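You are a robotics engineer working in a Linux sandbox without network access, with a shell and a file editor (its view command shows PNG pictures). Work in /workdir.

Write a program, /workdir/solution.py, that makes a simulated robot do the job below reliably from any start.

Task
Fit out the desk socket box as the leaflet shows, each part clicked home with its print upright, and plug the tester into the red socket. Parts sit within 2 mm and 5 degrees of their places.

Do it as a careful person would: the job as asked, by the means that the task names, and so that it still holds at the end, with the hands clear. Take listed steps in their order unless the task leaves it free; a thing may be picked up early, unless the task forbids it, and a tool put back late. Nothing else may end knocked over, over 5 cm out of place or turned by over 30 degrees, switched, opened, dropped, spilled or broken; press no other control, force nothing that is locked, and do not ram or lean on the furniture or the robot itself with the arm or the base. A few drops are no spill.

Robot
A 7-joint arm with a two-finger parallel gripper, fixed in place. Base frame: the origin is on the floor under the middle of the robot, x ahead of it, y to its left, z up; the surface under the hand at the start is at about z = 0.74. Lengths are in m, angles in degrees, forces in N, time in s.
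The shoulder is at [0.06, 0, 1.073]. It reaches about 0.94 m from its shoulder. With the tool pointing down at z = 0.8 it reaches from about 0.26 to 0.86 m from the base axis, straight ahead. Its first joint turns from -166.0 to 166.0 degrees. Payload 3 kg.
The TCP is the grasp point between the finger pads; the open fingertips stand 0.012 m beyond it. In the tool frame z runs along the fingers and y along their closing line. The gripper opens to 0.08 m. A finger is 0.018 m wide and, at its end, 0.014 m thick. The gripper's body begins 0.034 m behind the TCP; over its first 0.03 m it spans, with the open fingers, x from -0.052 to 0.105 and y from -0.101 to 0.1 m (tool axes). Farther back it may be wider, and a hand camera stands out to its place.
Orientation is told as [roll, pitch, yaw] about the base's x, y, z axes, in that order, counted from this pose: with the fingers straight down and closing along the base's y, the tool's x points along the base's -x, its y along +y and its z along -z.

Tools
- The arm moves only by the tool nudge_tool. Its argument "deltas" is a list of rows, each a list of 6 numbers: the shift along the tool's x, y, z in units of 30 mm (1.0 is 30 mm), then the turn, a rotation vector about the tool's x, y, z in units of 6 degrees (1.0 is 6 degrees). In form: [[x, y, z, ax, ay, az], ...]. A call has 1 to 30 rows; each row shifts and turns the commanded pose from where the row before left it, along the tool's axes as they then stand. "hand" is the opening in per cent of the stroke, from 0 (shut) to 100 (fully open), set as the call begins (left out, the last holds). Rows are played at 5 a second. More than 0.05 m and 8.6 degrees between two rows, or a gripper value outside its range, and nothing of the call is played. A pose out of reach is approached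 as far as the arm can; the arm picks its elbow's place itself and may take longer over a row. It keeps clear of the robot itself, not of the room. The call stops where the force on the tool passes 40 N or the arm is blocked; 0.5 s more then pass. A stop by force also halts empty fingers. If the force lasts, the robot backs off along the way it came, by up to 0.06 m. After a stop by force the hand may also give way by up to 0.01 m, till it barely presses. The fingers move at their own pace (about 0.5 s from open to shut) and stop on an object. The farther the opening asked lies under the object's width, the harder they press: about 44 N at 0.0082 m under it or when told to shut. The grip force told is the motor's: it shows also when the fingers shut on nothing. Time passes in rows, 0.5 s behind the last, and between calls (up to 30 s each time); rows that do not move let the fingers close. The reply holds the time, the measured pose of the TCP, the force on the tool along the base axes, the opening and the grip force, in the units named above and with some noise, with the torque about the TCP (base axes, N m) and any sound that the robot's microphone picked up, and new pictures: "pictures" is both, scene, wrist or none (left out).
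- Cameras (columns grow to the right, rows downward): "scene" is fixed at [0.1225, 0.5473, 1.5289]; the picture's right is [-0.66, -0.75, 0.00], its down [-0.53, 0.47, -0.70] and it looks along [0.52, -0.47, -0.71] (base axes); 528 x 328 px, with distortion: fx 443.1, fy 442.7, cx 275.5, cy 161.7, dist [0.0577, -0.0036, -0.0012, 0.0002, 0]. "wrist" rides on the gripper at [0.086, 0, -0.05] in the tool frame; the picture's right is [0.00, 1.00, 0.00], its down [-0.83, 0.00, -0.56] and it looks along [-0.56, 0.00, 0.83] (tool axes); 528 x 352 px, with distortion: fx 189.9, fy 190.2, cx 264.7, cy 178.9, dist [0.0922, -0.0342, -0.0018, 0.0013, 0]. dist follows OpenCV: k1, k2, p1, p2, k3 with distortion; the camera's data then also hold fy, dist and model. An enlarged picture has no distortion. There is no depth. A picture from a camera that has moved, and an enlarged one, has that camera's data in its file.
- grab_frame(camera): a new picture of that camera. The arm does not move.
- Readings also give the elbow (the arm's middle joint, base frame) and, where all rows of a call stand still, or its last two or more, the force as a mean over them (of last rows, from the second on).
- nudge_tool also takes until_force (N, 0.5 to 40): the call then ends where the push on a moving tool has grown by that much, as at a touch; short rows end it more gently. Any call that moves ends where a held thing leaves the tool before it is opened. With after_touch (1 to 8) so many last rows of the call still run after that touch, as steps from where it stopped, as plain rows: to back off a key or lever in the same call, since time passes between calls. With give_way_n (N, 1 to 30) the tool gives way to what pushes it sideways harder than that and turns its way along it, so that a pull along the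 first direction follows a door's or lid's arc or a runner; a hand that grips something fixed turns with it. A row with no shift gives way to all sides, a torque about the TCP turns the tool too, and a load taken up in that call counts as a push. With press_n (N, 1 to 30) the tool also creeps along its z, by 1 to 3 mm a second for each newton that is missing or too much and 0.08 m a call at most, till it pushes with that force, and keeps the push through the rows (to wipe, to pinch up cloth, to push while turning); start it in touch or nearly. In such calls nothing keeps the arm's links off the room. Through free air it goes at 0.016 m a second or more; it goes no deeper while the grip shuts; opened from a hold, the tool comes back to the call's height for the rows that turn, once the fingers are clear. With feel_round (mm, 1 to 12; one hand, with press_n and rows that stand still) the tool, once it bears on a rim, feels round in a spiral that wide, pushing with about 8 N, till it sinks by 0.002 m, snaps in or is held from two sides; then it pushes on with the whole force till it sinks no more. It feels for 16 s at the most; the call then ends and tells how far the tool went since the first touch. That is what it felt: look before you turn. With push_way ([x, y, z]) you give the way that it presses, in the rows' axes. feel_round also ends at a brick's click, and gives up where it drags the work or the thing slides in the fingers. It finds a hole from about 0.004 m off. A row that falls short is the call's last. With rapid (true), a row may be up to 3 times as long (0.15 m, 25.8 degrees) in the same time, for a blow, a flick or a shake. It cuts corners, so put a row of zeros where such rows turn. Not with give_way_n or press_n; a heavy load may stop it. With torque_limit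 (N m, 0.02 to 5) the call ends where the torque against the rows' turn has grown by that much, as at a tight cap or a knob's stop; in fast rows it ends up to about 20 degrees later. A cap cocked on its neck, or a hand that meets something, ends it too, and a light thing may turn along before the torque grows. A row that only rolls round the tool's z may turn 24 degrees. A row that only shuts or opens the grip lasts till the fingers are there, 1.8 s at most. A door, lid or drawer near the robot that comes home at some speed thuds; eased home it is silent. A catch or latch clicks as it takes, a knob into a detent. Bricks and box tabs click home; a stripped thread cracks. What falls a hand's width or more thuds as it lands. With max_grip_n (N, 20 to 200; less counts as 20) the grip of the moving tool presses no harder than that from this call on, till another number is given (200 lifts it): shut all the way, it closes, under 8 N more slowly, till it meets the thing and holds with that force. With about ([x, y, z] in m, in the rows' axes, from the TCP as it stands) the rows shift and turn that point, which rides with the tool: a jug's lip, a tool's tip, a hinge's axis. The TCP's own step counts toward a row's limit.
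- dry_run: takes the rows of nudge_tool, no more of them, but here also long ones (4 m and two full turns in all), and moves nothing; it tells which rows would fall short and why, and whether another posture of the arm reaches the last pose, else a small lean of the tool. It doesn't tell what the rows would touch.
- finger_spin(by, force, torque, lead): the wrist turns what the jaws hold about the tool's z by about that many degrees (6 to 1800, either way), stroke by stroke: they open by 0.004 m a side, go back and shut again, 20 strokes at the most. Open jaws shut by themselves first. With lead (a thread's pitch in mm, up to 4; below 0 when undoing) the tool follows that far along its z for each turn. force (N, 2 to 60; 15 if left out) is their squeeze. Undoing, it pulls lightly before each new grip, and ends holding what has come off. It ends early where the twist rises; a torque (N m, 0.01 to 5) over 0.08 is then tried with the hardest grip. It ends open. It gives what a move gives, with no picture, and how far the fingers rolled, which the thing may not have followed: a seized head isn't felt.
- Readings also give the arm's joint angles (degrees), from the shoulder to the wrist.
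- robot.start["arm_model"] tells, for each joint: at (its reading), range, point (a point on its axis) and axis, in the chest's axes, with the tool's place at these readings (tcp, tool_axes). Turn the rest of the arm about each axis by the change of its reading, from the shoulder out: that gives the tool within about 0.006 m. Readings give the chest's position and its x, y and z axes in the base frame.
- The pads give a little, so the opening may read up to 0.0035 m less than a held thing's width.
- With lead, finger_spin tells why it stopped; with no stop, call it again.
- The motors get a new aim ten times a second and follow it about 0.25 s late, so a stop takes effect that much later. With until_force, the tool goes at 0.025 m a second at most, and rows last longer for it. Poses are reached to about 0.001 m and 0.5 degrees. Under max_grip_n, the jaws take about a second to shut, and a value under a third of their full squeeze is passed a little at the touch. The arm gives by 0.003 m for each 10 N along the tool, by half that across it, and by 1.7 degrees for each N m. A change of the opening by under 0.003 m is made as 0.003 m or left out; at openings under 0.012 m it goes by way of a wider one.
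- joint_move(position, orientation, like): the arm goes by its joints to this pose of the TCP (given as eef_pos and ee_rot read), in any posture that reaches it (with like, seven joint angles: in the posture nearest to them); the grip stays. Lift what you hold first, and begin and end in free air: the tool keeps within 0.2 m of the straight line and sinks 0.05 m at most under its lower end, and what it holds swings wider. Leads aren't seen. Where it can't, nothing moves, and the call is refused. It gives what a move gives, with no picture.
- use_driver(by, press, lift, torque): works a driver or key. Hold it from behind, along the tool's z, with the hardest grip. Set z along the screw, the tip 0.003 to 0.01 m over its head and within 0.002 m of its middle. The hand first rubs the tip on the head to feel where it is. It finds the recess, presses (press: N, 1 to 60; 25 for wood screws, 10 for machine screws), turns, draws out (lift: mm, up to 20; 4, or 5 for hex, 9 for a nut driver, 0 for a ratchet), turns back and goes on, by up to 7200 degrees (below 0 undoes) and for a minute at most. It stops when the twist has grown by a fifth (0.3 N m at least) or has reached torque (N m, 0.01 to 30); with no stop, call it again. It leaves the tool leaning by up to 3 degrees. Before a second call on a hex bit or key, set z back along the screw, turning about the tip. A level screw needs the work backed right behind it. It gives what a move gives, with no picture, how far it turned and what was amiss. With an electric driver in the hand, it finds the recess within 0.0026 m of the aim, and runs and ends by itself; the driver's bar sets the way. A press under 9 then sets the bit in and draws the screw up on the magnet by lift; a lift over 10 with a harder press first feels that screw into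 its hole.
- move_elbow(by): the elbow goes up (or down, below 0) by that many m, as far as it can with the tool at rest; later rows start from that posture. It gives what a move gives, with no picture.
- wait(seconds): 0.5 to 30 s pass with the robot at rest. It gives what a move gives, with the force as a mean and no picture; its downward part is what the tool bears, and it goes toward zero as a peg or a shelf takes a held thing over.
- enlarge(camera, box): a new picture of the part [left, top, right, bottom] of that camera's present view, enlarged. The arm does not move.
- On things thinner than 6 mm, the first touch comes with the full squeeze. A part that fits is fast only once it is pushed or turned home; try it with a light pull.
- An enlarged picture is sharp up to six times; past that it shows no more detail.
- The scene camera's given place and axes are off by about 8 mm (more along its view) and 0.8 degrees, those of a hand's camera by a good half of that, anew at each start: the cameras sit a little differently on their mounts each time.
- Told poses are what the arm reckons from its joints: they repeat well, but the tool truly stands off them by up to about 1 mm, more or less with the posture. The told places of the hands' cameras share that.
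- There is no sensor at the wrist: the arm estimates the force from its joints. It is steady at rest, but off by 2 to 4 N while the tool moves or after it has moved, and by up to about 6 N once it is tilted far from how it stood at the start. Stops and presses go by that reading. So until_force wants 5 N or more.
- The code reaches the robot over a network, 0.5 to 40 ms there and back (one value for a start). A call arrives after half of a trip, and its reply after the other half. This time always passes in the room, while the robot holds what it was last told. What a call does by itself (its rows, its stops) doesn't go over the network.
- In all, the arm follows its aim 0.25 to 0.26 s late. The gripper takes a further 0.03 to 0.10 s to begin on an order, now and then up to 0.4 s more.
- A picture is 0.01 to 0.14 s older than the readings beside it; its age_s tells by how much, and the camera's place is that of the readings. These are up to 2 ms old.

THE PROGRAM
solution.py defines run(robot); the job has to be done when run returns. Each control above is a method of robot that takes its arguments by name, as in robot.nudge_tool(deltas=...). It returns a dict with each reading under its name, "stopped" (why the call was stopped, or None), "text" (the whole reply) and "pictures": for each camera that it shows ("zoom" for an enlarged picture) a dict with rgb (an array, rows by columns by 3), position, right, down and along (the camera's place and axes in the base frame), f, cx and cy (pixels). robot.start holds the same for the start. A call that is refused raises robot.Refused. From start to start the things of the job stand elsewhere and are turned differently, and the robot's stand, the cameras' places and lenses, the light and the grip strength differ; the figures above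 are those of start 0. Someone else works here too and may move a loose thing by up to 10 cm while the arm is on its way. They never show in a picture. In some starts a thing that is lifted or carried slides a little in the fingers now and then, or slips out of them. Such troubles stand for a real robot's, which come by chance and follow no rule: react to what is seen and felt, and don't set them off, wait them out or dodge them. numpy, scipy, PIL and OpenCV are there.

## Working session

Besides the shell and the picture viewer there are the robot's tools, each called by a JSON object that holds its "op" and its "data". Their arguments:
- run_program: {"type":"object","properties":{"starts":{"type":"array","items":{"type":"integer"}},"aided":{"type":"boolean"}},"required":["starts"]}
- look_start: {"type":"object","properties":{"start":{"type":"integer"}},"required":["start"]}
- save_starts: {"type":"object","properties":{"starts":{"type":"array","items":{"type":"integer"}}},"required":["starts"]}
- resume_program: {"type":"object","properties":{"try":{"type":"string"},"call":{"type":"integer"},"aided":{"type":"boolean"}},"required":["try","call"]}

Start 0 reads:
time_s: 0.0
eef_pos: [0.4208, -0.0539, 1.0964]
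ee_rot: [0.0, 0.0, 0.0]
force: [0.0, 0.0, 0.0]
moment: [0.0, 0.0, 0.0]
grip_width: 0.08
finger_force: 0.1
joint angles: [-7.0, -34.0, -1.3, 147.5, -0.8, 66.5, -7.7]
elbow: [-0.0481, 0.0111, 1.381]
chest position: [-0.0, 0.0001, 1.0729]
chest axes: [[1.0, 0.0, 0.0], [0.0, 1.0, 0.0], [0.0, 0.0, 1.0]]
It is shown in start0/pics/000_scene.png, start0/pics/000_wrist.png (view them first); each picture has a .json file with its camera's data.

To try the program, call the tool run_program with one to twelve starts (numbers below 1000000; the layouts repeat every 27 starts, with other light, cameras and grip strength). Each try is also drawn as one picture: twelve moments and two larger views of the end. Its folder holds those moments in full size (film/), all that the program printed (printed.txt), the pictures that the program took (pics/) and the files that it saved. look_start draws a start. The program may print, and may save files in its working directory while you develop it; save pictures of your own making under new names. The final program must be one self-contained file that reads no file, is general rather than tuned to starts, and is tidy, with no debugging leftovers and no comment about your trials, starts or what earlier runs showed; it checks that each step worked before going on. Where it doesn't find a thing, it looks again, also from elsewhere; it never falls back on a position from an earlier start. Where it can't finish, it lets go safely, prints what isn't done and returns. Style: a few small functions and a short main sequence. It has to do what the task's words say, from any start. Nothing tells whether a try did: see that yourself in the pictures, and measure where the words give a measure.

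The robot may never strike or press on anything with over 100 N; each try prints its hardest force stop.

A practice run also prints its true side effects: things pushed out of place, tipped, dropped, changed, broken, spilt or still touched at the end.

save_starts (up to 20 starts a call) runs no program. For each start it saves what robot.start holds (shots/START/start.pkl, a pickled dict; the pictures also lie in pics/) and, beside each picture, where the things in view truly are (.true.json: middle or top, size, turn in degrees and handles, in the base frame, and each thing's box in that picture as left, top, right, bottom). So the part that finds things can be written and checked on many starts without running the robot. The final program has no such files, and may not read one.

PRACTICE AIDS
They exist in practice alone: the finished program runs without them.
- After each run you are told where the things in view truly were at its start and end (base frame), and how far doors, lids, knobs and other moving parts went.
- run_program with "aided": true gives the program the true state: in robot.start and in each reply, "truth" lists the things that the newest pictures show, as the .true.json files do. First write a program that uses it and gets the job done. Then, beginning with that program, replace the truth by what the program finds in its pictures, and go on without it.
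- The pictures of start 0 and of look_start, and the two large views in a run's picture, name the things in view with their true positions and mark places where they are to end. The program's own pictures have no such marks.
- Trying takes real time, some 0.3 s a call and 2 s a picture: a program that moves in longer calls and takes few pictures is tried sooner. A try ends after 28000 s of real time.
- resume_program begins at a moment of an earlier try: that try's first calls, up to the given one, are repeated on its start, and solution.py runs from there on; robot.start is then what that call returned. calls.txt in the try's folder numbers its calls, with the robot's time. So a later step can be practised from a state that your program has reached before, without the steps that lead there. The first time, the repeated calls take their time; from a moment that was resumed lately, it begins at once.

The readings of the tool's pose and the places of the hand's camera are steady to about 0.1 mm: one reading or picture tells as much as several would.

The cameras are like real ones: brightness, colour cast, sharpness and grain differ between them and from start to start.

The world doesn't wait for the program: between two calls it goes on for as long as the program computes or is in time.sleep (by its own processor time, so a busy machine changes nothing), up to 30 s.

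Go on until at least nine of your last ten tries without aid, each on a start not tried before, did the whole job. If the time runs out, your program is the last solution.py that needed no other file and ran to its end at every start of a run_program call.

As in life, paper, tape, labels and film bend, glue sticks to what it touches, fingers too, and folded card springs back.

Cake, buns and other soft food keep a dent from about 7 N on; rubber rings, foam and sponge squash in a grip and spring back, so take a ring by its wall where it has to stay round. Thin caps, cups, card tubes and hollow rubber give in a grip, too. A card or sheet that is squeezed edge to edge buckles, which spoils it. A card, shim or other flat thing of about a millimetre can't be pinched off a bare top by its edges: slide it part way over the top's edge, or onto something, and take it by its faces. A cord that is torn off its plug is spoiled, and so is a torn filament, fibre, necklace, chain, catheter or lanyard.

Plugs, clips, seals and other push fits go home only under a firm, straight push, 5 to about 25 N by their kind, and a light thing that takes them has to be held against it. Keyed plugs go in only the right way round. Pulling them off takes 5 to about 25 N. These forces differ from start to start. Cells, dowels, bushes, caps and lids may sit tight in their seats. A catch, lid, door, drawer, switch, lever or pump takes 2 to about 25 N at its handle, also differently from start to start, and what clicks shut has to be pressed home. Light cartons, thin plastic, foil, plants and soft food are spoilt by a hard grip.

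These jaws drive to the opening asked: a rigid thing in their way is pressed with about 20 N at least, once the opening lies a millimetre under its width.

```bash
cd /workdir; ls -laR . | head -50; cat start0/pics/*.json
```

```text
.:
total 16
drwxr-xr-x  4 agent agent 4096 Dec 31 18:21 .
drwxr-xr-x 22 root  root  4096 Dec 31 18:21 ..
drwxr-xr-x  2 agent agent 4096 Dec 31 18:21 pics
drwxr-xr-x  3 agent agent 4096 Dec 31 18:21 start0

./pics:
total 8
drwxr-xr-x 2 agent agent 4096 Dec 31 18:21 .
drwxr-xr-x 4 agent agent 4096 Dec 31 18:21 ..

./start0:
total 12
drwxr-xr-x 3 agent agent 4096 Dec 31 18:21 .
drwxr-xr-x 4 agent agent 4096 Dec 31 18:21 ..
drwxr-xr-x 2 agent agent 4096 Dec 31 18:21 pics

./start0/pics:
total 508
drwxr-xr-x 2 agent agent   4096 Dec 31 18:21 .
drwxr-xr-x 3 agent agent   4096 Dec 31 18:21 ..
-rw-r--r-- 1 agent agent    277 Jan  1  1970 000_scene.json
-rw-r--r-- 1 agent agent 276303 Jan  1  1970 000_scene.png
-rw-r--r-- 1 agent agent    273 Jan  1  1970 000_wrist.json
-rw-r--r-- 1 agent agent 223359 Jan  1  1970 000_wrist.png
{"position": [0.1225, 0.5473, 1.5289], "right": [-0.6643, -0.7475, 0.0], "down": [-0.5334, 0.474, -0.7006], "along": [0.5237, -0.4654, -0.7136], "f": 443.1, "cx": 275.5, "cy": 161.7, "fy": 442.7, "dist": [0.0577, -0.0036, -0.0012, 0.0002, 0], "model": "radial", "age_s": 0.108}{"position": [0.3339, -0.0532, 1.1465], "right": [-0.0006, 1.0, 0.0003], "down": [0.8272, 0.0004, 0.562], "along": [0.562, 0.0005, -0.8272], "f": 189.9, "cx": 264.7, "cy": 178.9, "fy": 190.2, "dist": [0.0922, -0.0342, -0.0018, 0.0013, 0], "model": "radial", "age_s": 0.046}
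```

View /workdir/start0/pics/000_scene.png

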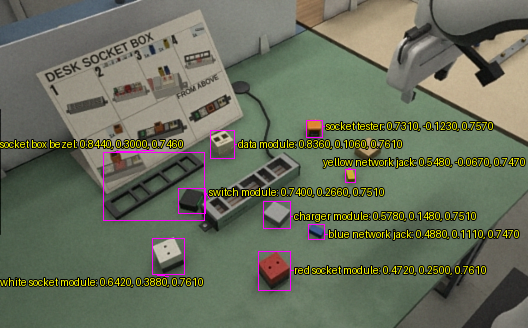

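View /workdir/start0/pics/000_wrist.png

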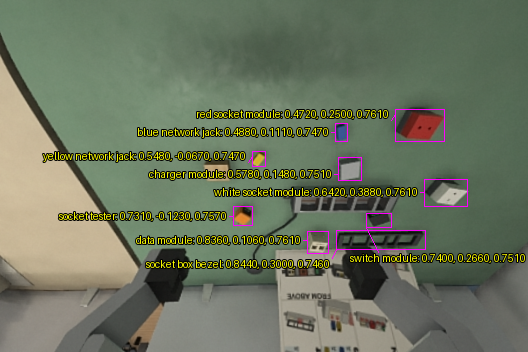

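{"op": "save_starts", "data": {"starts": [0,1,2,3,4,5,6,7,8,9,10,11,12,13,14,15,16,17,18,19]}}

```text
shots/0: start.pkl, pics/000_scene.true.json, pics/000_wrist.true.json
shots/1: start.pkl, pics/000_scene.true.json, pics/000_wrist.true.json
shots/2: start.pkl, pics/000_scene.true.json, pics/000_wrist.true.json
shots/3: start.pkl, pics/000_scene.true.json, pics/000_wrist.true.json
shots/4: start.pkl, pics/000_scene.true.json, pics/000_wrist.true.json
shots/5: start.pkl, pics/000_scene.true.json, pics/000_wrist.true.json
shots/6: start.pkl, pics/000_scene.true.json, pics/000_wrist.true.json
shots/7: start.pkl, pics/000_scene.true.json, pics/000_wrist.true.json
shots/8: start.pkl, pics/000_scene.true.json, pics/000_wrist.true.json
shots/9: start.pkl, pics/000_scene.true.json, pics/000_wrist.true.json
shots/10: start.pkl, pics/000_scene.true.json, pics/000_wrist.true.json
shots/11: start.pkl, pics/000_scene.true.json, pics/000_wrist.true.json
shots/12: start.pkl, pics/000_scene.true.json, pics/000_wrist.true.json
shots/13: start.pkl, pics/000_scene.true.json, pics/000_wrist.true.json
shots/14: start.pkl, pics/000_scene.true.json, pics/000_wrist.true.json
shots/15: start.pkl, pics/000_scene.true.json, pics/000_wrist.true.json
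shots/16: start.pkl, pics/000_scene.true.json, pics/000_wrist.true.json
shots/17: start.pkl, pics/000_scene.true.json, pics/000_wrist.true.json
shots/18: start.pkl, pics/000_scene.true.json, pics/000_wrist.true.json
shots/19: start.pkl, pics/000_scene.true.json, pics/000_wrist.true.json
```

```bash
cd /workdir; cat > solution.py <<'EOF'
import numpy as np, pickle
def run(robot):
    s = robot.start
    print({k:(v if k!='pictures' else list(v)) for k,v in s.items()})
    r = robot.enlarge(camera='scene', box=[30,0,250,190])
    print(r['text'])
    print({k:(v if k!='rgb' else v.shape) for k,v in r['pictures']['zoom'].items()})
    for b in ([30,30,140,140],[120,5,230,115],[140,70,250,170],[70,100,190,190],[190,140,310,240],[100,140,220,230]):
        r = robot.enlarge(camera='scene', box=b)
        print({k:(v if k!='rgb' else v.shape) for k,v in r['pictures']['zoom'].items()})
EOF
nproc; free -g; python3 -c "import cv2, scipy, numpy; print(cv2.__version__, scipy.__version__, numpy.__version__)"; pip list 2>/dev/null
```

```text
2
               total        used        free      shared  buff/cache   available
Mem:               3           0           3           0           0           3
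Swap:              0           0           0
4.12.0 1.16.1 2.3.5
```

{"op": "run_program", "data": {"starts": [0], "aided": true}}

```text
start 0: the program ran to its end; ended at 0 s after 7 calls; force stops 0; side effects: none; picture: runs/002_start0/film.png
truly, at the start (base frame, m): white socket module middle [0.642, 0.388, 0.761], turned 168.0 degrees; red socket module middle [0.472, 0.25, 0.761], turned 83.0 degrees; switch module middle [0.74, 0.266, 0.751], turned 31.0 degrees; charger module middle [0.578, 0.148, 0.751], turned 102.0 degrees; data module middle [0.836, 0.106, 0.761], turned -99.0 degrees; yellow network jack middle [0.548, -0.067, 0.747], turned 144.0 degrees; blue network jack middle [0.488, 0.111, 0.747], turned -164.0 degrees; socket box bezel middle [0.844, 0.3, 0.746], turned 92.0 degrees; socket tester middle [0.731, -0.123, 0.757], turned -131.0 degrees
truly, at the end (base frame, m): white socket module middle [0.642, 0.388, 0.761], turned 168.0 degrees; red socket module middle [0.472, 0.25, 0.761], turned 83.0 degrees; switch module middle [0.74, 0.266, 0.751], turned 31.0 degrees; charger module middle [0.578, 0.148, 0.751], turned 102.0 degrees; data module middle [0.836, 0.106, 0.761], turned -99.0 degrees; yellow network jack middle [0.548, -0.067, 0.747], turned 144.0 degrees; blue network jack middle [0.488, 0.111, 0.747], turned -164.0 degrees; socket box bezel middle [0.844, 0.3, 0.746], turned 92.0 degrees; socket tester middle [0.731, -0.123, 0.757], turned -131.0 degrees
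4.0, 164.0], [-99.0, 99.0], [-164.0, 164.0], [6.0, 174.0], [-164.0, 164.0], [-33.0, 179.0], [-209.0, 119.0]], 'point': [[0.06, 0.0, 0.0], [0.06, 0.0, 0.0], [-0.1152, 0.0216, 0.2621], [-0.0475, 0.0114, 0.3082], [0.3338, -0.042, 0.2304], [0.3338, -0.042, 0.2304], [0.4209, -0.0539, 0.1234]], 'axis': [[0.0, 0.0, 1.0], [0.1226, 0.9925, 0.0], [-0.5544, 0.0685, 0.8294], [0.1411, 0.9899, 0.0126], [0.9083, -0.1244, -0.3994], [0.1355, 0.9908, -0.0005], [-0.0002, -0.0005, -1.0]], 'slides': [False, False, False, False, False, False, False], 'tcp': [0.4209, -0.054, 0.0234], 'tool_axes': [[-1.0, 0.0006, 0.0002], [0.0006, 1.0, -0.0005], [-0.0002, -0.0005, -1.0]]}}
1.74 times; it has an f, cx and cy of its own
{'position': array([0.1225, 0.5473, 1.5289]), 'right': array([-0.6643, -0.7475,  0.    ]), 'down': array([-0.5334,  0.474 , -0.7006]), 'along': array([ 0.5237, -0.4654, -0.7136]), 'f': 771.2, 'cx': 469.2, 'cy': 279.0, 'age_s': 0.061, 'rgb': (328, 528, 3)}
{'position': array([0.1225, 0.5473, 1.5289]), 'right': array([-0.6643, -0.7475,  0.    ]), 'down': array([-0.5334,  0.474 , -0.7006]), 'along': array([ 0.5237, -0.4654, -0.7136]), 'f': 1333.7, 'cx': 811.6, 'cy': 392.1, 'age_s': 0.071, 'rgb': (328, 528, 3)}
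{'position': array([0.1225, 0.5473, 1.5289]), 'right': array([-0.6643, -0.7475,  0.    ]), 'down': array([-0.5334,  0.474 , -0.7006]), 'along': array([ 0.5237, -0.4654, -0.7136]), 'f': 1332.6, 'cx': 563.9, 'cy': 467.5, 'age_s': 0.081, 'rgb': (328, 528, 3)}
{'position': array([0.1225, 0.5473, 1.5289]), 'right': array([-0.6643, -0.7475,  0.    ]), 'down': array([-0.5334,  0.474 , -0.7006]), 'along': array([ 0.5237, -0.4654, -0.7136]), 'f': 1457.8, 'cx': 527.5, 'cy': 301.0, 'age_s': 0.091, 'rgb': (328, 528, 3)}
{'position': array([0.1225, 0.5473, 1.5289]), 'right': array([-0.6643, -0.7475,  0.    ]), 'down': array([-0.5334,  0.474 , -0.7006]), 'along': array([ 0.5237, -0.4654, -0.7136]), 'f': 1620.7, 'cx': 791.1, 'cy': 224.9, 'age_s': 0.091, 'rgb': (328, 528, 3)}
{'position': array([0.1225, 0.5473, 1.5289]), 'right': array([-0.6643, -0.7475,  0.    ]), 'down': array([-0.5334,  0.474 , -0.7006]), 'along': array([ 0.5237, -0.4654, -0.7136]), 'f': 1455.4, 'cx': 347.4, 'cy': 71.2, 'age_s': 0.101, 'rgb': (328, 528, 3)}
{'position': array([0.1225, 0.5473, 1.5289]), 'right': array([-0.6643, -0.7475,  0.    ]), 'down': array([-0.5334,  0.474 , -0.7006]), 'along': array([ 0.5237, -0.4654, -0.7136]), 'f': 1617.7, 'cx': 682.7, 'cy': 79.2, 'age_s': 0.044, 'rgb': (328, 528, 3)}
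```

```bash
cd /workdir; ls -R runs/002_start0; cat runs/002_start0/printed.txt | head -5; cat shots/0/pics/000_scene.true.json; cat runs/002_start0/calls.txt
```

```text
runs/002_start0:
calls.txt
film
film.png
pics
printed.txt
solution.py

runs/002_start0/film:
00_0s.png
01_0s.png
02_0s.png
03_0s.png
04_0s.png
05_0s.png
06_0s.png
07_0s.png
08_0s.png
09_0s.png
10_0s.png
11_0s.png

runs/002_start0/pics:
000_scene.json
000_scene.png
000_wrist.json
000_wrist.png
001_zoom.json
001_zoom.png
002_zoom.json
002_zoom.png
003_zoom.json
003_zoom.png
004_zoom.json
004_zoom.png
005_zoom.json
005_zoom.png
006_zoom.json
006_zoom.png
007_zoom.json
007_zoom.png
{'stopped': None, 'text': 'time_s: 0.0\neef_pos: [0.4208, -0.0539, 1.0964]\nee_rot: [0.0, 0.0, 0.0]\nforce: [0.0, 0.0, 0.0]\nmoment: [0.0, 0.0, 0.0]\ngrip_width: 0.08\nfinger_force: 0.1\njoint angles: [-7.0, -34.0, -1.3, 147.5, -0.8, 66.5, -7.7]\nelbow: [-0.0481, 0.0111, 1.381]\nchest position: [-0.0, 0.0001, 1.0729]\nchest axes: [[1.0, 0.0, 0.0], [0.0, 1.0, 0.0], [0.0, 0.0, 1.0]]', 'time_s': 0.0, 'eef_pos': [0.4208, -0.0539, 1.0964], 'ee_rot': [0.0, 0.0, 0.0], 'force': [0.0, 0.0, 0.0], 'moment': [0.0, 0.0, 0.0], 'grip_width': 0.08, 'finger_force': 0.1, 'joint angles': [-7.0, -34.0, -1.3, 147.5, -0.8, 66.5, -7.7], 'elbow': [-0.0481, 0.0111, 1.381], 'chest position': [-0.0, 0.0001, 1.0729], 'chest axes': [[1.0, 0.0, 0.0], [0.0, 1.0, 0.0], [0.0, 0.0, 1.0]], 'truth': [{'name': 'white socket module', 'centre': [0.642, 0.388, 0.761], 'size': [0.045, 0.045, 0.042], 'yaw': 168.0, 'tilt': 0, 'foot_top_z': [0.74, 0.782]}, {'name': 'red socket module', 'centre': [0.472, 0.25, 0.761], 'size': [0.045, 0.045, 0.042], 'yaw': 83.0, 'tilt': 0, 'foot_top_z': [0.74, 0.782]}, {'name': 'switch module', 'centre': [0.74, 0.266, 0.751], 'size': [0.022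, 0.045, 0.044], 'yaw': 31.0, 'tilt': 90, 'foot_top_z': [0.74, 0.762]}, {'name': 'charger module', 'centre': [0.578, 0.148, 0.751], 'size': [0.022, 0.045, 0.042], 'yaw': 102.0, 'tilt': 90, 'foot_top_z': [0.74, 0.762]}, {'name': 'data module', 'centre': [0.836, 0.106, 0.761], 'size': [0.045, 0.045, 0.042], 'yaw': -99.0, 'tilt': 0, 'foot_top_z': [0.74, 0.782]}, {'name': 'yellow network jack', 'centre': [0.548, -0.067, 0.747], 'size': [0.015, 0.017, 0.031], 'yaw': 144.0, 'tilt': 90, 'foot_top_z': [0.74, 0.755]}, {'name': 'blue network jack', 'centre': [0.488, 0.111, 0.747], 'size': [0.015, 0.017, 0.031], 'yaw': -164.0, 'tilt': 90, 'foot_top_z': [0.74, 0.755]}, {'name': 'socket box bezel', 'centre': [0.844, 0.3, 0.746], 'size': [0.244, 0.058, 0.012], 'yaw': 92.0, 'tilt': 0, 'foot_top_z': [0.74, 0.752]}, {'name': 'socket tester', 'centre': [0.731, -0.123, 0.757], 'size': [0.038, 0.034, 0.055], 'yaw': -131.0, 'tilt': 90, 'foot_top_z': [0.74, 0.774]}], 'pictures': ['scene', 'wrist'], 'arm_model': {'at': [-7.04, -33.96, -1.29, 147.49, -0.82, 66.47, -7.75], 'range': [[-164.0, 164.0], [-99.0, 99.0], [-164.0, 164.0], [6.0, 174.0], [-164.0, 164.0], [-33.0, 179.0], [-209.0, 119.0]], 'point': [[0.06, 0.0, 0.0], [0.06, 0.0, 0.0], [-0.1152, 0.0216, 0.2621], [-0.0475, 0.0114, 0.3082], [0.3338, -0.042, 0.2304], [0.3338, -0.042, 0.2304], [0.4209, -0.0539, 0.1234]], 'axis': [[0.0, 0.0, 1.0], [0.1226, 0.9925, 0.0], [-0.5544, 0.0685, 0.8294], [0.1411, 0.9899, 0.0126], [0.9083, -0.1244, -0.3994], [0.1355, 0.9908, -0.0005], [-0.0002, -0.0005, -1.0]], 'slides': [False, False, False, False, False, False, False], 'tcp': [0.4209, -0.054, 0.0234], 'tool_axes': [[-1.0, 0.0006, 0.0002], [0.0006, 1.0, -0.0005], [-0.0002, -0.0005, -1.0]]}}
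1.74 times; it has an f, cx and cy of its own
{'position': array([0.1225, 0.5473, 1.5289]), 'right': array([-0.6643, -0.7475,  0.    ]), 'down': array([-0.5334,  0.474 , -0.7006]), 'along': array([ 0.5237, -0.4654, -0.7136]), 'f': 771.2, 'cx': 469.2, 'cy': 279.0, 'age_s': 0.061, 'rgb': (328, 528, 3)}
{'position': array([0.1225, 0.5473, 1.5289]), 'right': array([-0.6643, -0.7475,  0.    ]), 'down': array([-0.5334,  0.474 , -0.7006]), 'along': array([ 0.5237, -0.4654, -0.7136]), 'f': 1333.7, 'cx': 811.6, 'cy': 392.1, 'age_s': 0.071, 'rgb': (328, 528, 3)}
{'position': array([0.1225, 0.5473, 1.5289]), 'right': array([-0.6643, -0.7475,  0.    ]), 'down': array([-0.5334,  0.474 , -0.7006]), 'along': array([ 0.5237, -0.4654, -0.7136]), 'f': 1332.6, 'cx': 563.9, 'cy': 467.5, 'age_s': 0.081, 'rgb': (328, 528, 3)}
{"time_s": 0.0, "things": [{"name": "white socket module", "centre": [0.642, 0.388, 0.761], "size": [0.045, 0.045, 0.042], "yaw": 168.0, "tilt": 0, "foot_top_z": [0.74, 0.782], "box": [152, 238, 184, 274]}, {"name": "red socket module", "centre": [0.472, 0.25, 0.761], "size": [0.045, 0.045, 0.042], "yaw": 83.0, "tilt": 0, "foot_top_z": [0.74, 0.782], "box": [258, 251, 290, 290]}, {"name": "switch module", "centre": [0.74, 0.266, 0.751], "size": [0.022, 0.045, 0.044], "yaw": 31.0, "tilt": 90, "foot_top_z": [0.74, 0.762], "box": [178, 188, 205, 213]}, {"name": "charger module", "centre": [0.578, 0.148, 0.751], "size": [0.022, 0.045, 0.042], "yaw": 102.0, "tilt": 90, "foot_top_z": [0.74, 0.762], "box": [263, 201, 290, 228]}, {"name": "data module", "centre": [0.836, 0.106, 0.761], "size": [0.045, 0.045, 0.042], "yaw": -99.0, "tilt": 0, "foot_top_z": [0.74, 0.782], "box": [210, 130, 234, 158]}, {"name": "yellow network jack", "centre": [0.548, -0.067, 0.747], "size": [0.015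, 0.017, 0.031], "yaw": 144.0, "tilt": 90, "foot_top_z": [0.74, 0.755], "box": [345, 169, 355, 182]}, {"name": "blue network jack", "centre": [0.488, 0.111, 0.747], "size": [0.015, 0.017, 0.031], "yaw": -164.0, "tilt": 90, "foot_top_z": [0.74, 0.755], "box": [308, 224, 324, 239]}, {"name": "socket box bezel", "centre": [0.844, 0.3, 0.746], "size": [0.244, 0.058, 0.012], "yaw": 92.0, "tilt": 0, "foot_top_z": [0.74, 0.752], "box": [103, 152, 204, 220]}, {"name": "socket tester", "centre": [0.731, -0.123, 0.757], "size": [0.038, 0.034, 0.055], "yaw": -131.0, "tilt": 90, "foot_top_z": [0.74, 0.774], "box": [306, 120, 322, 137]}]}1 0.0 s enlarge
2 0.0 s enlarge
3 0.0 s enlarge
4 0.1 s enlarge
5 0.1 s enlarge
6 0.1 s enlarge
7 0.1 s enlarge
```

```bash
cd /workdir; mkdir -p tmp; cat > mont.py <<'EOF'
import sys, cv2, numpy as np
def mont(files, out, cols=2, scale=1.0):
    ims=[cv2.imread(f) for f in files]
    h=max(i.shape[0] for i in ims); w=max(i.shape[1] for i in ims)
    rows=(len(ims)+cols-1)//cols
    M=np.zeros((rows*h,cols*w,3),np.uint8)
    for k,i in enumerate(ims):
        M[(k//cols)*h:(k//cols)*h+i.shape[0],(k%cols)*w:(k%cols)*w+i.shape[1]]=i
    if scale!=1: M=cv2.resize(M,None,fx=scale,fy=scale,interpolation=cv2.INTER_CUBIC if scale>1 else cv2.INTER_AREA)
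    cv2.imwrite(out,M)
if __name__=='__main__':
    mont(sys.argv[4:],sys.argv[1],int(sys.argv[2]),float(sys.argv[3]))
EOF
python3 mont.py tmp/a.png 2 1.5 runs/002_start0/pics/00[1-6]_zoom.png
```

```text
(no output)
```

View /workdir/tmp/a.png

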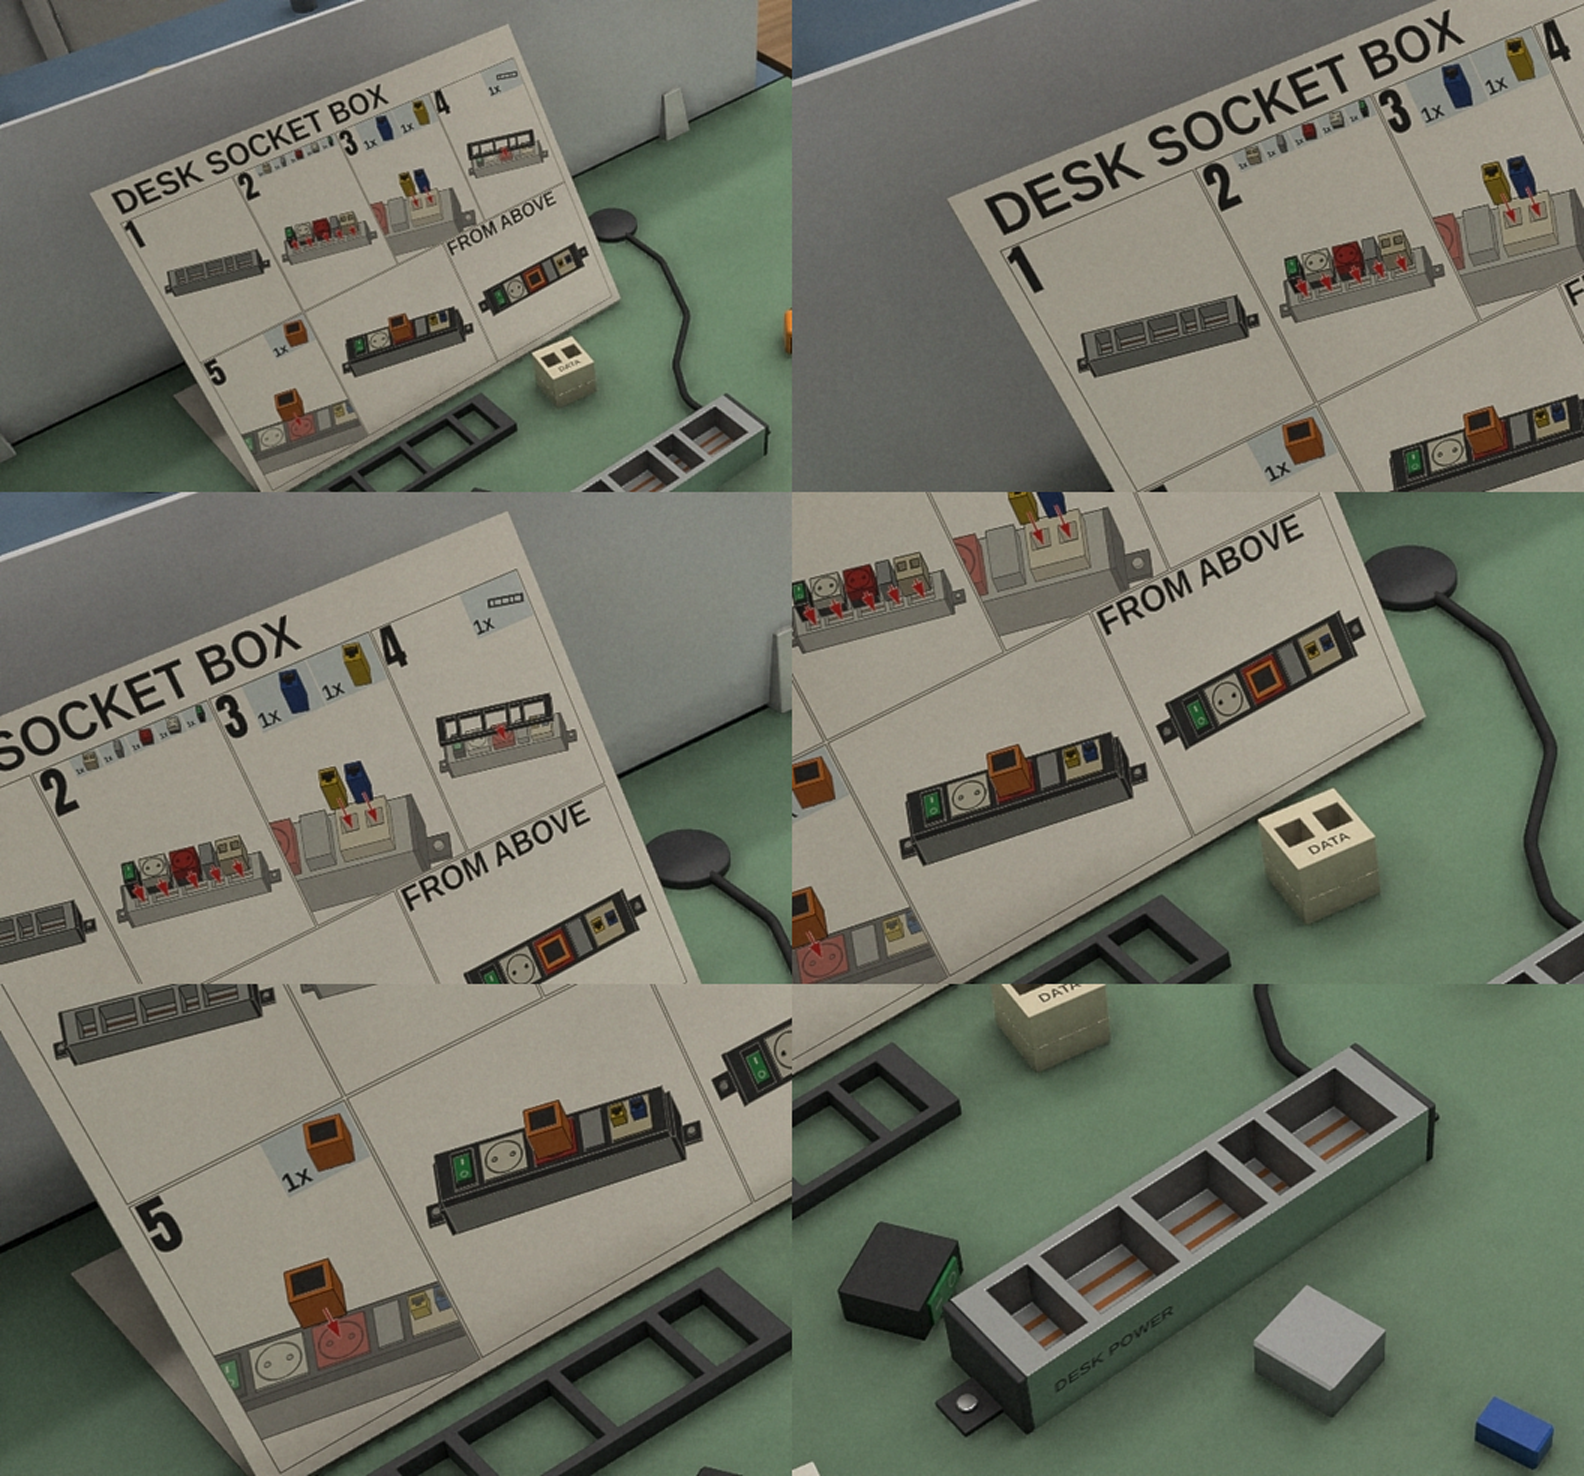

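```bash
cd /workdir; ls shots/1 shots/1/pics; python3 mont.py tmp/a.png 3 1.0 $(for i in 0 1 2 3 4 5 6 7 8 9 10 11; do echo shots/$i/pics/000_scene.png; done); python3 mont.py tmp/b.png 3 1.0 $(for i in 12 13 14 15 16 17 18 19; do echo shots/$i/pics/000_scene.png; done)
python3 - <<'EOF'
import json
for i in range(20):
    t=json.load(open(f'shots/{i}/pics/000_scene.true.json'))['things']
    t2=json.load(open(f'shots/{i}/pics/000_wrist.true.json'))['things']
    d={x['name']:x for x in t+t2}
    print(i)
    for x in d.values(): print('   ',x['name'],x['centre'],x['size'],x['yaw'],x['tilt'],x['foot_top_z'], [k for k in x if k not in('name','centre','size','yaw','tilt','foot_top_z','box')] or '')
EOF
```

```text
shots/1:
pics
start.pkl

shots/1/pics:
000_scene.json
000_scene.png
000_scene.true.json
000_wrist.json
000_wrist.png
000_wrist.true.json
0
    white socket module [0.642, 0.388, 0.761] [0.045, 0.045, 0.042] 168.0 0 [0.74, 0.782] 
    red socket module [0.472, 0.25, 0.761] [0.045, 0.045, 0.042] 83.0 0 [0.74, 0.782] 
    switch module [0.74, 0.266, 0.751] [0.022, 0.045, 0.044] 31.0 90 [0.74, 0.762] 
    charger module [0.578, 0.148, 0.751] [0.022, 0.045, 0.042] 102.0 90 [0.74, 0.762] 
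    data module [0.836, 0.106, 0.761] [0.045, 0.045, 0.042] -99.0 0 [0.74, 0.782] 
    yellow network jack [0.548, -0.067, 0.747] [0.015, 0.017, 0.031] 144.0 90 [0.74, 0.755] 
    blue network jack [0.488, 0.111, 0.747] [0.015, 0.017, 0.031] -164.0 90 [0.74, 0.755] 
    socket box bezel [0.844, 0.3, 0.746] [0.244, 0.058, 0.012] 92.0 0 [0.74, 0.752] 
    socket tester [0.731, -0.123, 0.757] [0.038, 0.034, 0.055] -131.0 90 [0.74, 0.774] 
1
    white socket module [0.796, 0.47, 0.761] [0.045, 0.045, 0.042] -17.0 0 [0.74, 0.782] 
    red socket module [0.584, 0.38, 0.761] [0.045, 0.045, 0.042] 132.0 0 [0.74, 0.782] 
    switch module [0.7, 0.362, 0.751] [0.022, 0.045, 0.044] -131.0 90 [0.74, 0.762] 
    charger module [0.5, 0.25, 0.751] [0.022, 0.045, 0.042] 5.0 90 [0.74, 0.762] 
    data module [0.421, -0.01, 0.761] [0.045, 0.045, 0.042] 105.0 0 [0.74, 0.782] 
    yellow network jack [0.468, -0.106, 0.747] [0.015, 0.017, 0.031] 41.0 90 [0.74, 0.755] 
    blue network jack [0.607, -0.123, 0.747] [0.015, 0.017, 0.031] 143.0 90 [0.74, 0.755] 
    socket box bezel [0.823, 0.219, 0.746] [0.244, 0.058, 0.012] 87.0 0 [0.74, 0.752] 
    socket tester [0.695, -0.106, 0.757] [0.038, 0.034, 0.055] 130.0 90 [0.74, 0.774] 
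2
    white socket module [0.87, 0.31, 0.761] [0.045, 0.045, 0.042] 172.0 0 [0.74, 0.782] 
    red socket module [0.536, 0.191, 0.761] [0.045, 0.045, 0.042] -126.0 0 [0.74, 0.782] 
    switch module [0.507, 0.285, 0.751] [0.022, 0.045, 0.044] -9.0 90 [0.74, 0.762] 
    charger module [0.397, 0.267, 0.751] [0.022, 0.045, 0.042] -25.0 90 [0.74, 0.762] 
    data module [0.5, 0.06, 0.761] [0.045, 0.045, 0.042] -145.0 0 [0.74, 0.782] 
    yellow network jack [0.605, -0.132, 0.747] [0.015, 0.017, 0.031] -127.0 90 [0.74, 0.755] 
    blue network jack [0.716, -0.257, 0.747] [0.015, 0.017, 0.031] 15.0 90 [0.74, 0.755] 
    socket box bezel [0.758, 0.249, 0.746] [0.244, 0.058, 0.012] -95.0 0 [0.74, 0.752] 
    socket tester [0.788, -0.209, 0.757] [0.038, 0.034, 0.055] 0.0 90 [0.74, 0.774] 
3
    white socket module [0.463, 0.441, 0.761] [0.045, 0.045, 0.042] 51.0 0 [0.74, 0.782] 
    red socket module [0.368, 0.62, 0.761] [0.045, 0.045, 0.042] 113.0 0 [0.74, 0.782] 
    switch module [0.4, 0.498, 0.751] [0.022, 0.045, 0.044] 177.0 90 [0.74, 0.762] 
    charger module [0.656, 0.546, 0.751] [0.022, 0.045, 0.042] -34.0 90 [0.74, 0.762] 
    data module [0.632, 0.307, 0.761] [0.045, 0.045, 0.042] 70.0 0 [0.74, 0.782] 
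    yellow network jack [0.667, 0.629, 0.747] [0.015, 0.017, 0.031] 68.0 90 [0.74, 0.755] 
    blue network jack [0.721, 0.321, 0.747] [0.015, 0.017, 0.031] 24.0 90 [0.74, 0.755] 
    socket box bezel [0.501, 0.723, 0.746] [0.244, 0.058, 0.012] 144.0 0 [0.74, 0.752] 
    socket tester [0.505, 0.372, 0.757] [0.038, 0.034, 0.055] -105.0 90 [0.74, 0.774] 
4
    white socket module [0.247, 0.456, 0.761] [0.045, 0.045, 0.042] 13.0 0 [0.74, 0.782] 
    red socket module [0.187, 0.673, 0.761] [0.045, 0.045, 0.042] -29.0 0 [0.74, 0.782] 
    switch module [0.358, 0.531, 0.751] [0.022, 0.045, 0.044] 141.0 90 [0.74, 0.762] 
    charger module [0.474, 0.63, 0.751] [0.022, 0.045, 0.042] 136.0 90 [0.74, 0.762] 
    data module [0.495, 0.186, 0.761] [0.045, 0.045, 0.042] -38.0 0 [0.74, 0.782] 
    yellow network jack [0.592, 0.427, 0.747] [0.015, 0.017, 0.031] 138.0 90 [0.74, 0.755] 
    blue network jack [0.473, 0.448, 0.747] [0.015, 0.017, 0.031] -56.0 90 [0.74, 0.755] 
    socket box bezel [0.313, 0.81, 0.746] [0.244, 0.058, 0.012] -21.0 0 [0.74, 0.752] 
    socket tester [0.39, 0.393, 0.757] [0.038, 0.034, 0.055] -175.0 90 [0.74, 0.774] 
5
    white socket module [0.477, 0.341, 0.761] [0.045, 0.045, 0.042] -177.0 0 [0.74, 0.782] 
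    red socket module [0.353, 0.733, 0.761] [0.045, 0.045, 0.042] -78.0 0 [0.74, 0.782] 
    switch module [0.702, 0.461, 0.751] [0.022, 0.045, 0.044] -63.0 90 [0.74, 0.762] 
    charger module [0.242, 0.615, 0.751] [0.022, 0.045, 0.042] -115.0 90 [0.74, 0.762] 
    data module [0.761, 0.268, 0.761] [0.045, 0.045, 0.042] -167.0 0 [0.74, 0.782] 
    yellow network jack [0.609, 0.546, 0.747] [0.015, 0.017, 0.031] -17.0 90 [0.74, 0.755] 
    blue network jack [0.734, 0.358, 0.747] [0.015, 0.017, 0.031] -10.0 90 [0.74, 0.755] 
    socket box bezel [0.451, 0.591, 0.746] [0.244, 0.058, 0.012] -112.0 0 [0.74, 0.752] 
    socket tester [0.574, 0.263, 0.757] [0.038, 0.034, 0.055] 3.0 90 [0.74, 0.774] 
6
    white socket module [0.12, 0.834, 0.761] [0.045, 0.045, 0.042] 40.0 0 [0.74, 0.782] 
    red socket module [0.048, 0.738, 0.761] [0.045, 0.045, 0.042] 177.0 0 [0.74, 0.782] 
    switch module [0.241, 0.734, 0.751] [0.022, 0.045, 0.044] 95.0 90 [0.74, 0.762] 
    charger module [0.289, 0.567, 0.751] [0.022, 0.045, 0.042] -178.0 90 [0.74, 0.762] 
    data module [0.562, 0.46, 0.761] [0.045, 0.045, 0.042] -95.0 0 [0.74, 0.782] 
    yellow network jack [0.242, 0.814, 0.747] [0.015, 0.017, 0.031] -24.0 90 [0.74, 0.755] 
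    blue network jack [0.504, 0.574, 0.747] [0.015, 0.017, 0.031] 22.0 90 [0.74, 0.755] 
    socket box bezel [-0.094, 0.598, 0.746] [0.244, 0.058, 0.012] -164.0 0 [0.74, 0.752] 
    socket tester [0.307, 0.487, 0.757] [0.038, 0.034, 0.055] 133.0 90 [0.74, 0.774] 
7
    white socket module [0.427, 0.415, 0.761] [0.045, 0.045, 0.042] 55.0 0 [0.74, 0.782] 
    red socket module [0.664, 0.32, 0.761] [0.045, 0.045, 0.042] 29.0 0 [0.74, 0.782] 
    switch module [0.562, 0.267, 0.751] [0.022, 0.045, 0.044] -179.0 90 [0.74, 0.762] 
    charger module [0.728, 0.418, 0.751] [0.022, 0.045, 0.042] -165.0 90 [0.74, 0.762] 
    data module [0.678, -0.36, 0.761] [0.045, 0.045, 0.042] -32.0 0 [0.74, 0.782] 
    yellow network jack [0.643, -0.116, 0.747] [0.015, 0.017, 0.031] -176.0 90 [0.74, 0.755] 
    blue network jack [0.818, 0.01, 0.747] [0.015, 0.017, 0.031] -115.0 90 [0.74, 0.755] 
    socket box bezel [0.752, 0.22, 0.746] [0.244, 0.058, 0.012] -86.0 0 [0.74, 0.752] 
    socket tester [0.528, 0.093, 0.757] [0.038, 0.034, 0.055] 154.0 90 [0.74, 0.774] 
8
    white socket module [0.501, 0.273, 0.761] [0.045, 0.045, 0.042] -152.0 0 [0.74, 0.782] 
    red socket module [0.596, 0.438, 0.761] [0.045, 0.045, 0.042] 168.0 0 [0.74, 0.782] 
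    switch module [0.628, 0.284, 0.751] [0.022, 0.045, 0.044] 26.0 90 [0.74, 0.762] 
    charger module [0.734, 0.177, 0.751] [0.022, 0.045, 0.042] -12.0 90 [0.74, 0.762] 
    data module [0.635, -0.116, 0.761] [0.045, 0.045, 0.042] -125.0 0 [0.74, 0.782] 
    yellow network jack [0.478, -0.098, 0.747] [0.015, 0.017, 0.031] 36.0 90 [0.74, 0.755] 
    blue network jack [0.826, 0.184, 0.747] [0.015, 0.017, 0.031] 144.0 90 [0.74, 0.755] 
    socket box bezel [0.479, 0.095, 0.746] [0.244, 0.058, 0.012] 147.0 0 [0.74, 0.752] 
    socket tester [0.742, -0.149, 0.757] [0.038, 0.034, 0.055] 154.0 90 [0.74, 0.774] 
9
    white socket module [0.185, 0.559, 0.761] [0.045, 0.045, 0.042] 153.0 0 [0.74, 0.782] 
    red socket module [0.027, 0.551, 0.761] [0.045, 0.045, 0.042] -163.0 0 [0.74, 0.782] 
    switch module [0.021, 0.795, 0.751] [0.022, 0.045, 0.044] 81.0 90 [0.74, 0.762] 
    charger module [0.039, 0.469, 0.751] [0.022, 0.045, 0.042] -100.0 90 [0.74, 0.762] 
    data module [0.264, 0.658, 0.761] [0.045, 0.045, 0.042] 134.0 0 [0.74, 0.782] 
    yellow network jack [0.173, 0.449, 0.747] [0.015, 0.017, 0.031] -12.0 90 [0.74, 0.755] 
    blue network jack [0.306, 0.444, 0.747] [0.015, 0.017, 0.031] -120.0 90 [0.74, 0.755] 
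    socket box bezel [-0.15, 0.679, 0.746] [0.244, 0.058, 0.012] -98.0 0 [0.74, 0.752] 
    socket tester [0.27, 0.844, 0.764] [0.038, 0.034, 0.055] 50.0 103 [0.74, 0.787] 
10
    white socket module [0.287, 0.846, 0.761] [0.045, 0.045, 0.042] 112.0 0 [0.74, 0.782] 
    red socket module [0.39, 0.37, 0.761] [0.045, 0.045, 0.042] -145.0 0 [0.74, 0.782] 
    switch module [0.516, 0.342, 0.751] [0.022, 0.045, 0.044] -1.0 90 [0.74, 0.762] 
    charger module [0.252, 0.539, 0.751] [0.022, 0.045, 0.042] 31.0 90 [0.74, 0.762] 
    data module [0.602, 0.573, 0.761] [0.045, 0.045, 0.042] 50.0 0 [0.74, 0.782] 
    yellow network jack [0.486, 0.228, 0.747] [0.015, 0.017, 0.031] -73.0 90 [0.74, 0.755] 
    blue network jack [0.645, 0.362, 0.747] [0.015, 0.017, 0.031] -94.0 90 [0.74, 0.755] 
    socket box bezel [0.415, 0.699, 0.746] [0.244, 0.058, 0.012] -42.0 0 [0.74, 0.752] 
    socket tester [0.585, 0.176, 0.757] [0.038, 0.034, 0.055] 52.0 90 [0.74, 0.774] 
11
    white socket module [0.097, 0.712, 0.761] [0.045, 0.045, 0.042] 103.0 0 [0.74, 0.782] 
    red socket module [0.269, 0.486, 0.761] [0.045, 0.045, 0.042] -49.0 0 [0.74, 0.782] 
    switch module [0.535, 0.695, 0.751] [0.022, 0.045, 0.044] 148.0 90 [0.74, 0.762] 
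    charger module [0.272, 0.606, 0.751] [0.022, 0.045, 0.042] 86.0 90 [0.74, 0.762] 
    data module [0.393, 0.498, 0.761] [0.045, 0.045, 0.042] 113.0 0 [0.74, 0.782] 
    yellow network jack [0.433, 0.685, 0.747] [0.015, 0.017, 0.031] -119.0 90 [0.74, 0.755] 
    blue network jack [0.327, 0.541, 0.747] [0.015, 0.017, 0.031] 161.0 90 [0.74, 0.755] 
    socket box bezel [0.307, 0.81, 0.746] [0.244, 0.058, 0.012] -33.0 0 [0.74, 0.752] 
    socket tester [0.535, 0.532, 0.757] [0.038, 0.034, 0.055] 120.0 90 [0.74, 0.774] 
12
    white socket module [0.57, 0.012, 0.761] [0.045, 0.045, 0.042] 44.0 0 [0.74, 0.782] 
    red socket module [0.56, 0.321, 0.761] [0.045, 0.045, 0.042] 96.0 0 [0.74, 0.782] 
    switch module [0.79, 0.159, 0.751] [0.022, 0.045, 0.044] 154.0 90 [0.74, 0.762] 
    charger module [0.586, 0.441, 0.751] [0.022, 0.045, 0.042] -69.0 90 [0.74, 0.762] 
    data module [0.538, 0.194, 0.761] [0.045, 0.045, 0.042] 22.0 0 [0.74, 0.782] 
    yellow network jack [0.797, 0.063, 0.747] [0.015, 0.017, 0.031] 91.0 90 [0.74, 0.755] 
    blue network jack [0.471, 0.002, 0.747] [0.015, 0.017, 0.031] -79.0 90 [0.74, 0.755] 
    socket box bezel [0.753, 0.361, 0.746] [0.244, 0.058, 0.012] -66.0 0 [0.74, 0.752] 
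    socket tester [0.671, -0.18, 0.757] [0.038, 0.034, 0.055] 43.0 90 [0.74, 0.774] 
13
    white socket module [0.587, 0.132, 0.761] [0.045, 0.045, 0.042] 153.0 0 [0.74, 0.782] 
    red socket module [0.585, 0.276, 0.761] [0.045, 0.045, 0.042] 23.0 0 [0.74, 0.782] 
    switch module [0.703, 0.256, 0.751] [0.022, 0.045, 0.044] -178.0 90 [0.74, 0.762] 
    charger module [0.35, 0.207, 0.751] [0.022, 0.045, 0.042] -85.0 90 [0.74, 0.762] 
    data module [0.521, -0.144, 0.761] [0.045, 0.045, 0.042] 95.0 0 [0.74, 0.782] 
    yellow network jack [0.729, -0.059, 0.747] [0.015, 0.017, 0.031] -65.0 90 [0.74, 0.755] 
    blue network jack [0.565, 0.065, 0.747] [0.015, 0.017, 0.031] 42.0 90 [0.74, 0.755] 
    socket box bezel [0.818, 0.169, 0.746] [0.244, 0.058, 0.012] 107.0 0 [0.74, 0.752] 
    socket tester [0.647, -0.164, 0.757] [0.038, 0.034, 0.055] -15.0 90 [0.74, 0.774] 
14
    white socket module [0.342, 0.522, 0.761] [0.045, 0.045, 0.042] -166.0 0 [0.74, 0.782] 
    red socket module [0.394, 0.585, 0.761] [0.045, 0.045, 0.042] -120.0 0 [0.74, 0.782] 
    switch module [0.283, 0.749, 0.751] [0.022, 0.045, 0.044] 111.0 90 [0.74, 0.762] 
    charger module [0.293, 0.636, 0.751] [0.022, 0.045, 0.042] -124.0 90 [0.74, 0.762] 
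    data module [0.421, 0.366, 0.761] [0.045, 0.045, 0.042] 100.0 0 [0.74, 0.782] 
    yellow network jack [0.367, 0.421, 0.747] [0.015, 0.017, 0.031] 142.0 90 [0.74, 0.755] 
    blue network jack [0.6, 0.42, 0.747] [0.015, 0.017, 0.031] 66.0 90 [0.74, 0.755] 
    socket box bezel [0.551, 0.714, 0.746] [0.244, 0.058, 0.012] -45.0 0 [0.74, 0.752] 
    socket tester [0.671, 0.516, 0.757] [0.038, 0.034, 0.055] -157.0 90 [0.74, 0.774] 
15
    white socket module [0.475, 0.332, 0.761] [0.045, 0.045, 0.042] 151.0 0 [0.74, 0.782] 
    red socket module [0.521, 0.22, 0.761] [0.045, 0.045, 0.042] -3.0 0 [0.74, 0.782] 
    switch module [0.778, 0.081, 0.751] [0.022, 0.045, 0.044] 18.0 90 [0.74, 0.762] 
    charger module [0.769, 0.228, 0.751] [0.022, 0.045, 0.042] -163.0 90 [0.74, 0.762] 
    data module [0.425, -0.079, 0.761] [0.045, 0.045, 0.042] 164.0 0 [0.74, 0.782] 
    yellow network jack [0.622, 0.256, 0.747] [0.015, 0.017, 0.031] 143.0 90 [0.74, 0.755] 
    blue network jack [0.751, -0.091, 0.747] [0.015, 0.017, 0.031] 115.0 90 [0.74, 0.755] 
    socket box bezel [0.732, 0.427, 0.746] [0.244, 0.058, 0.012] 89.0 0 [0.74, 0.752] 
    socket tester [0.541, 0.085, 0.757] [0.038, 0.034, 0.055] 4.0 90 [0.74, 0.774] 
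16
    white socket module [0.521, 0.346, 0.761] [0.045, 0.045, 0.042] -136.0 0 [0.74, 0.782] 
    red socket module [0.503, 0.013, 0.761] [0.045, 0.045, 0.042] -102.0 0 [0.74, 0.782] 
    switch module [0.688, 0.223, 0.751] [0.022, 0.045, 0.044] 61.0 90 [0.74, 0.762] 
    charger module [0.586, 0.26, 0.751] [0.022, 0.045, 0.042] -119.0 90 [0.74, 0.762] 
    data module [0.756, -0.049, 0.761] [0.045, 0.045, 0.042] 57.0 0 [0.74, 0.782] 
    yellow network jack [0.636, -0.224, 0.747] [0.015, 0.017, 0.031] 138.0 90 [0.74, 0.755] 
    blue network jack [0.612, -0.006, 0.747] [0.015, 0.017, 0.031] -31.0 90 [0.74, 0.755] 
    socket box bezel [0.801, 0.225, 0.746] [0.244, 0.058, 0.012] 106.0 0 [0.74, 0.752] 
    socket tester [0.472, -0.308, 0.757] [0.038, 0.034, 0.055] -13.0 90 [0.74, 0.774] 
17
    white socket module [0.275, 0.54, 0.761] [0.045, 0.045, 0.042] -128.0 0 [0.74, 0.782] 
    red socket module [0.335, 0.497, 0.761] [0.045, 0.045, 0.042] 60.0 0 [0.74, 0.782] 
    switch module [0.575, 0.603, 0.751] [0.022, 0.045, 0.044] 73.0 90 [0.74, 0.762] 
    charger module [0.215, 0.673, 0.751] [0.022, 0.045, 0.042] 130.0 90 [0.74, 0.762] 
    data module [0.712, 0.446, 0.761] [0.045, 0.045, 0.042] 108.0 0 [0.74, 0.782] 
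    yellow network jack [0.35, 0.368, 0.747] [0.015, 0.017, 0.031] 0.0 90 [0.74, 0.755] 
    blue network jack [0.441, 0.47, 0.747] [0.015, 0.017, 0.031] -29.0 90 [0.74, 0.755] 
    socket box bezel [0.403, 0.767, 0.746] [0.244, 0.058, 0.012] 153.0 0 [0.74, 0.752] 
    socket tester [0.631, 0.384, 0.757] [0.038, 0.034, 0.055] -69.0 90 [0.74, 0.774] 
18
    white socket module [0.153, 0.482, 0.761] [0.045, 0.045, 0.042] 169.0 0 [0.74, 0.782] 
    red socket module [0.274, 0.767, 0.761] [0.045, 0.045, 0.042] -8.0 0 [0.74, 0.782] 
    switch module [0.282, 0.619, 0.751] [0.022, 0.045, 0.044] -71.0 90 [0.74, 0.762] 
    charger module [0.462, 0.427, 0.751] [0.022, 0.045, 0.042] -61.0 90 [0.74, 0.762] 
    data module [0.357, 0.377, 0.761] [0.045, 0.045, 0.042] 113.0 0 [0.74, 0.782] 
    yellow network jack [0.505, 0.28, 0.747] [0.015, 0.017, 0.031] -169.0 90 [0.74, 0.755] 
    blue network jack [0.635, 0.123, 0.747] [0.015, 0.017, 0.031] 146.0 90 [0.74, 0.755] 
    socket box bezel [0.502, 0.626, 0.746] [0.244, 0.058, 0.012] -23.0 0 [0.74, 0.752] 
    socket tester [0.744, 0.328, 0.757] [0.038, 0.034, 0.055] -112.0 90 [0.74, 0.774] 
19
    white socket module [0.228, 0.709, 0.761] [0.045, 0.045, 0.042] -33.0 0 [0.74, 0.782] 
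    red socket module [0.252, 0.503, 0.761] [0.045, 0.045, 0.042] 103.0 0 [0.74, 0.782] 
    switch module [0.52, 0.418, 0.751] [0.022, 0.045, 0.044] 71.0 90 [0.74, 0.762] 
    charger module [0.384, 0.518, 0.751] [0.022, 0.045, 0.042] 91.0 90 [0.74, 0.762] 
    data module [0.622, 0.413, 0.761] [0.045, 0.045, 0.042] 138.0 0 [0.74, 0.782] 
    yellow network jack [0.44, 0.464, 0.747] [0.015, 0.017, 0.031] 90.0 90 [0.74, 0.755] 
    blue network jack [0.386, 0.357, 0.747] [0.015, 0.017, 0.031] -159.0 90 [0.74, 0.755] 
    socket box bezel [0.439, 0.719, 0.746] [0.244, 0.058, 0.012] -56.0 0 [0.74, 0.752] 
    socket tester [0.712, 0.385, 0.757] [0.038, 0.034, 0.055] -74.0 90 [0.74, 0.774] 
```

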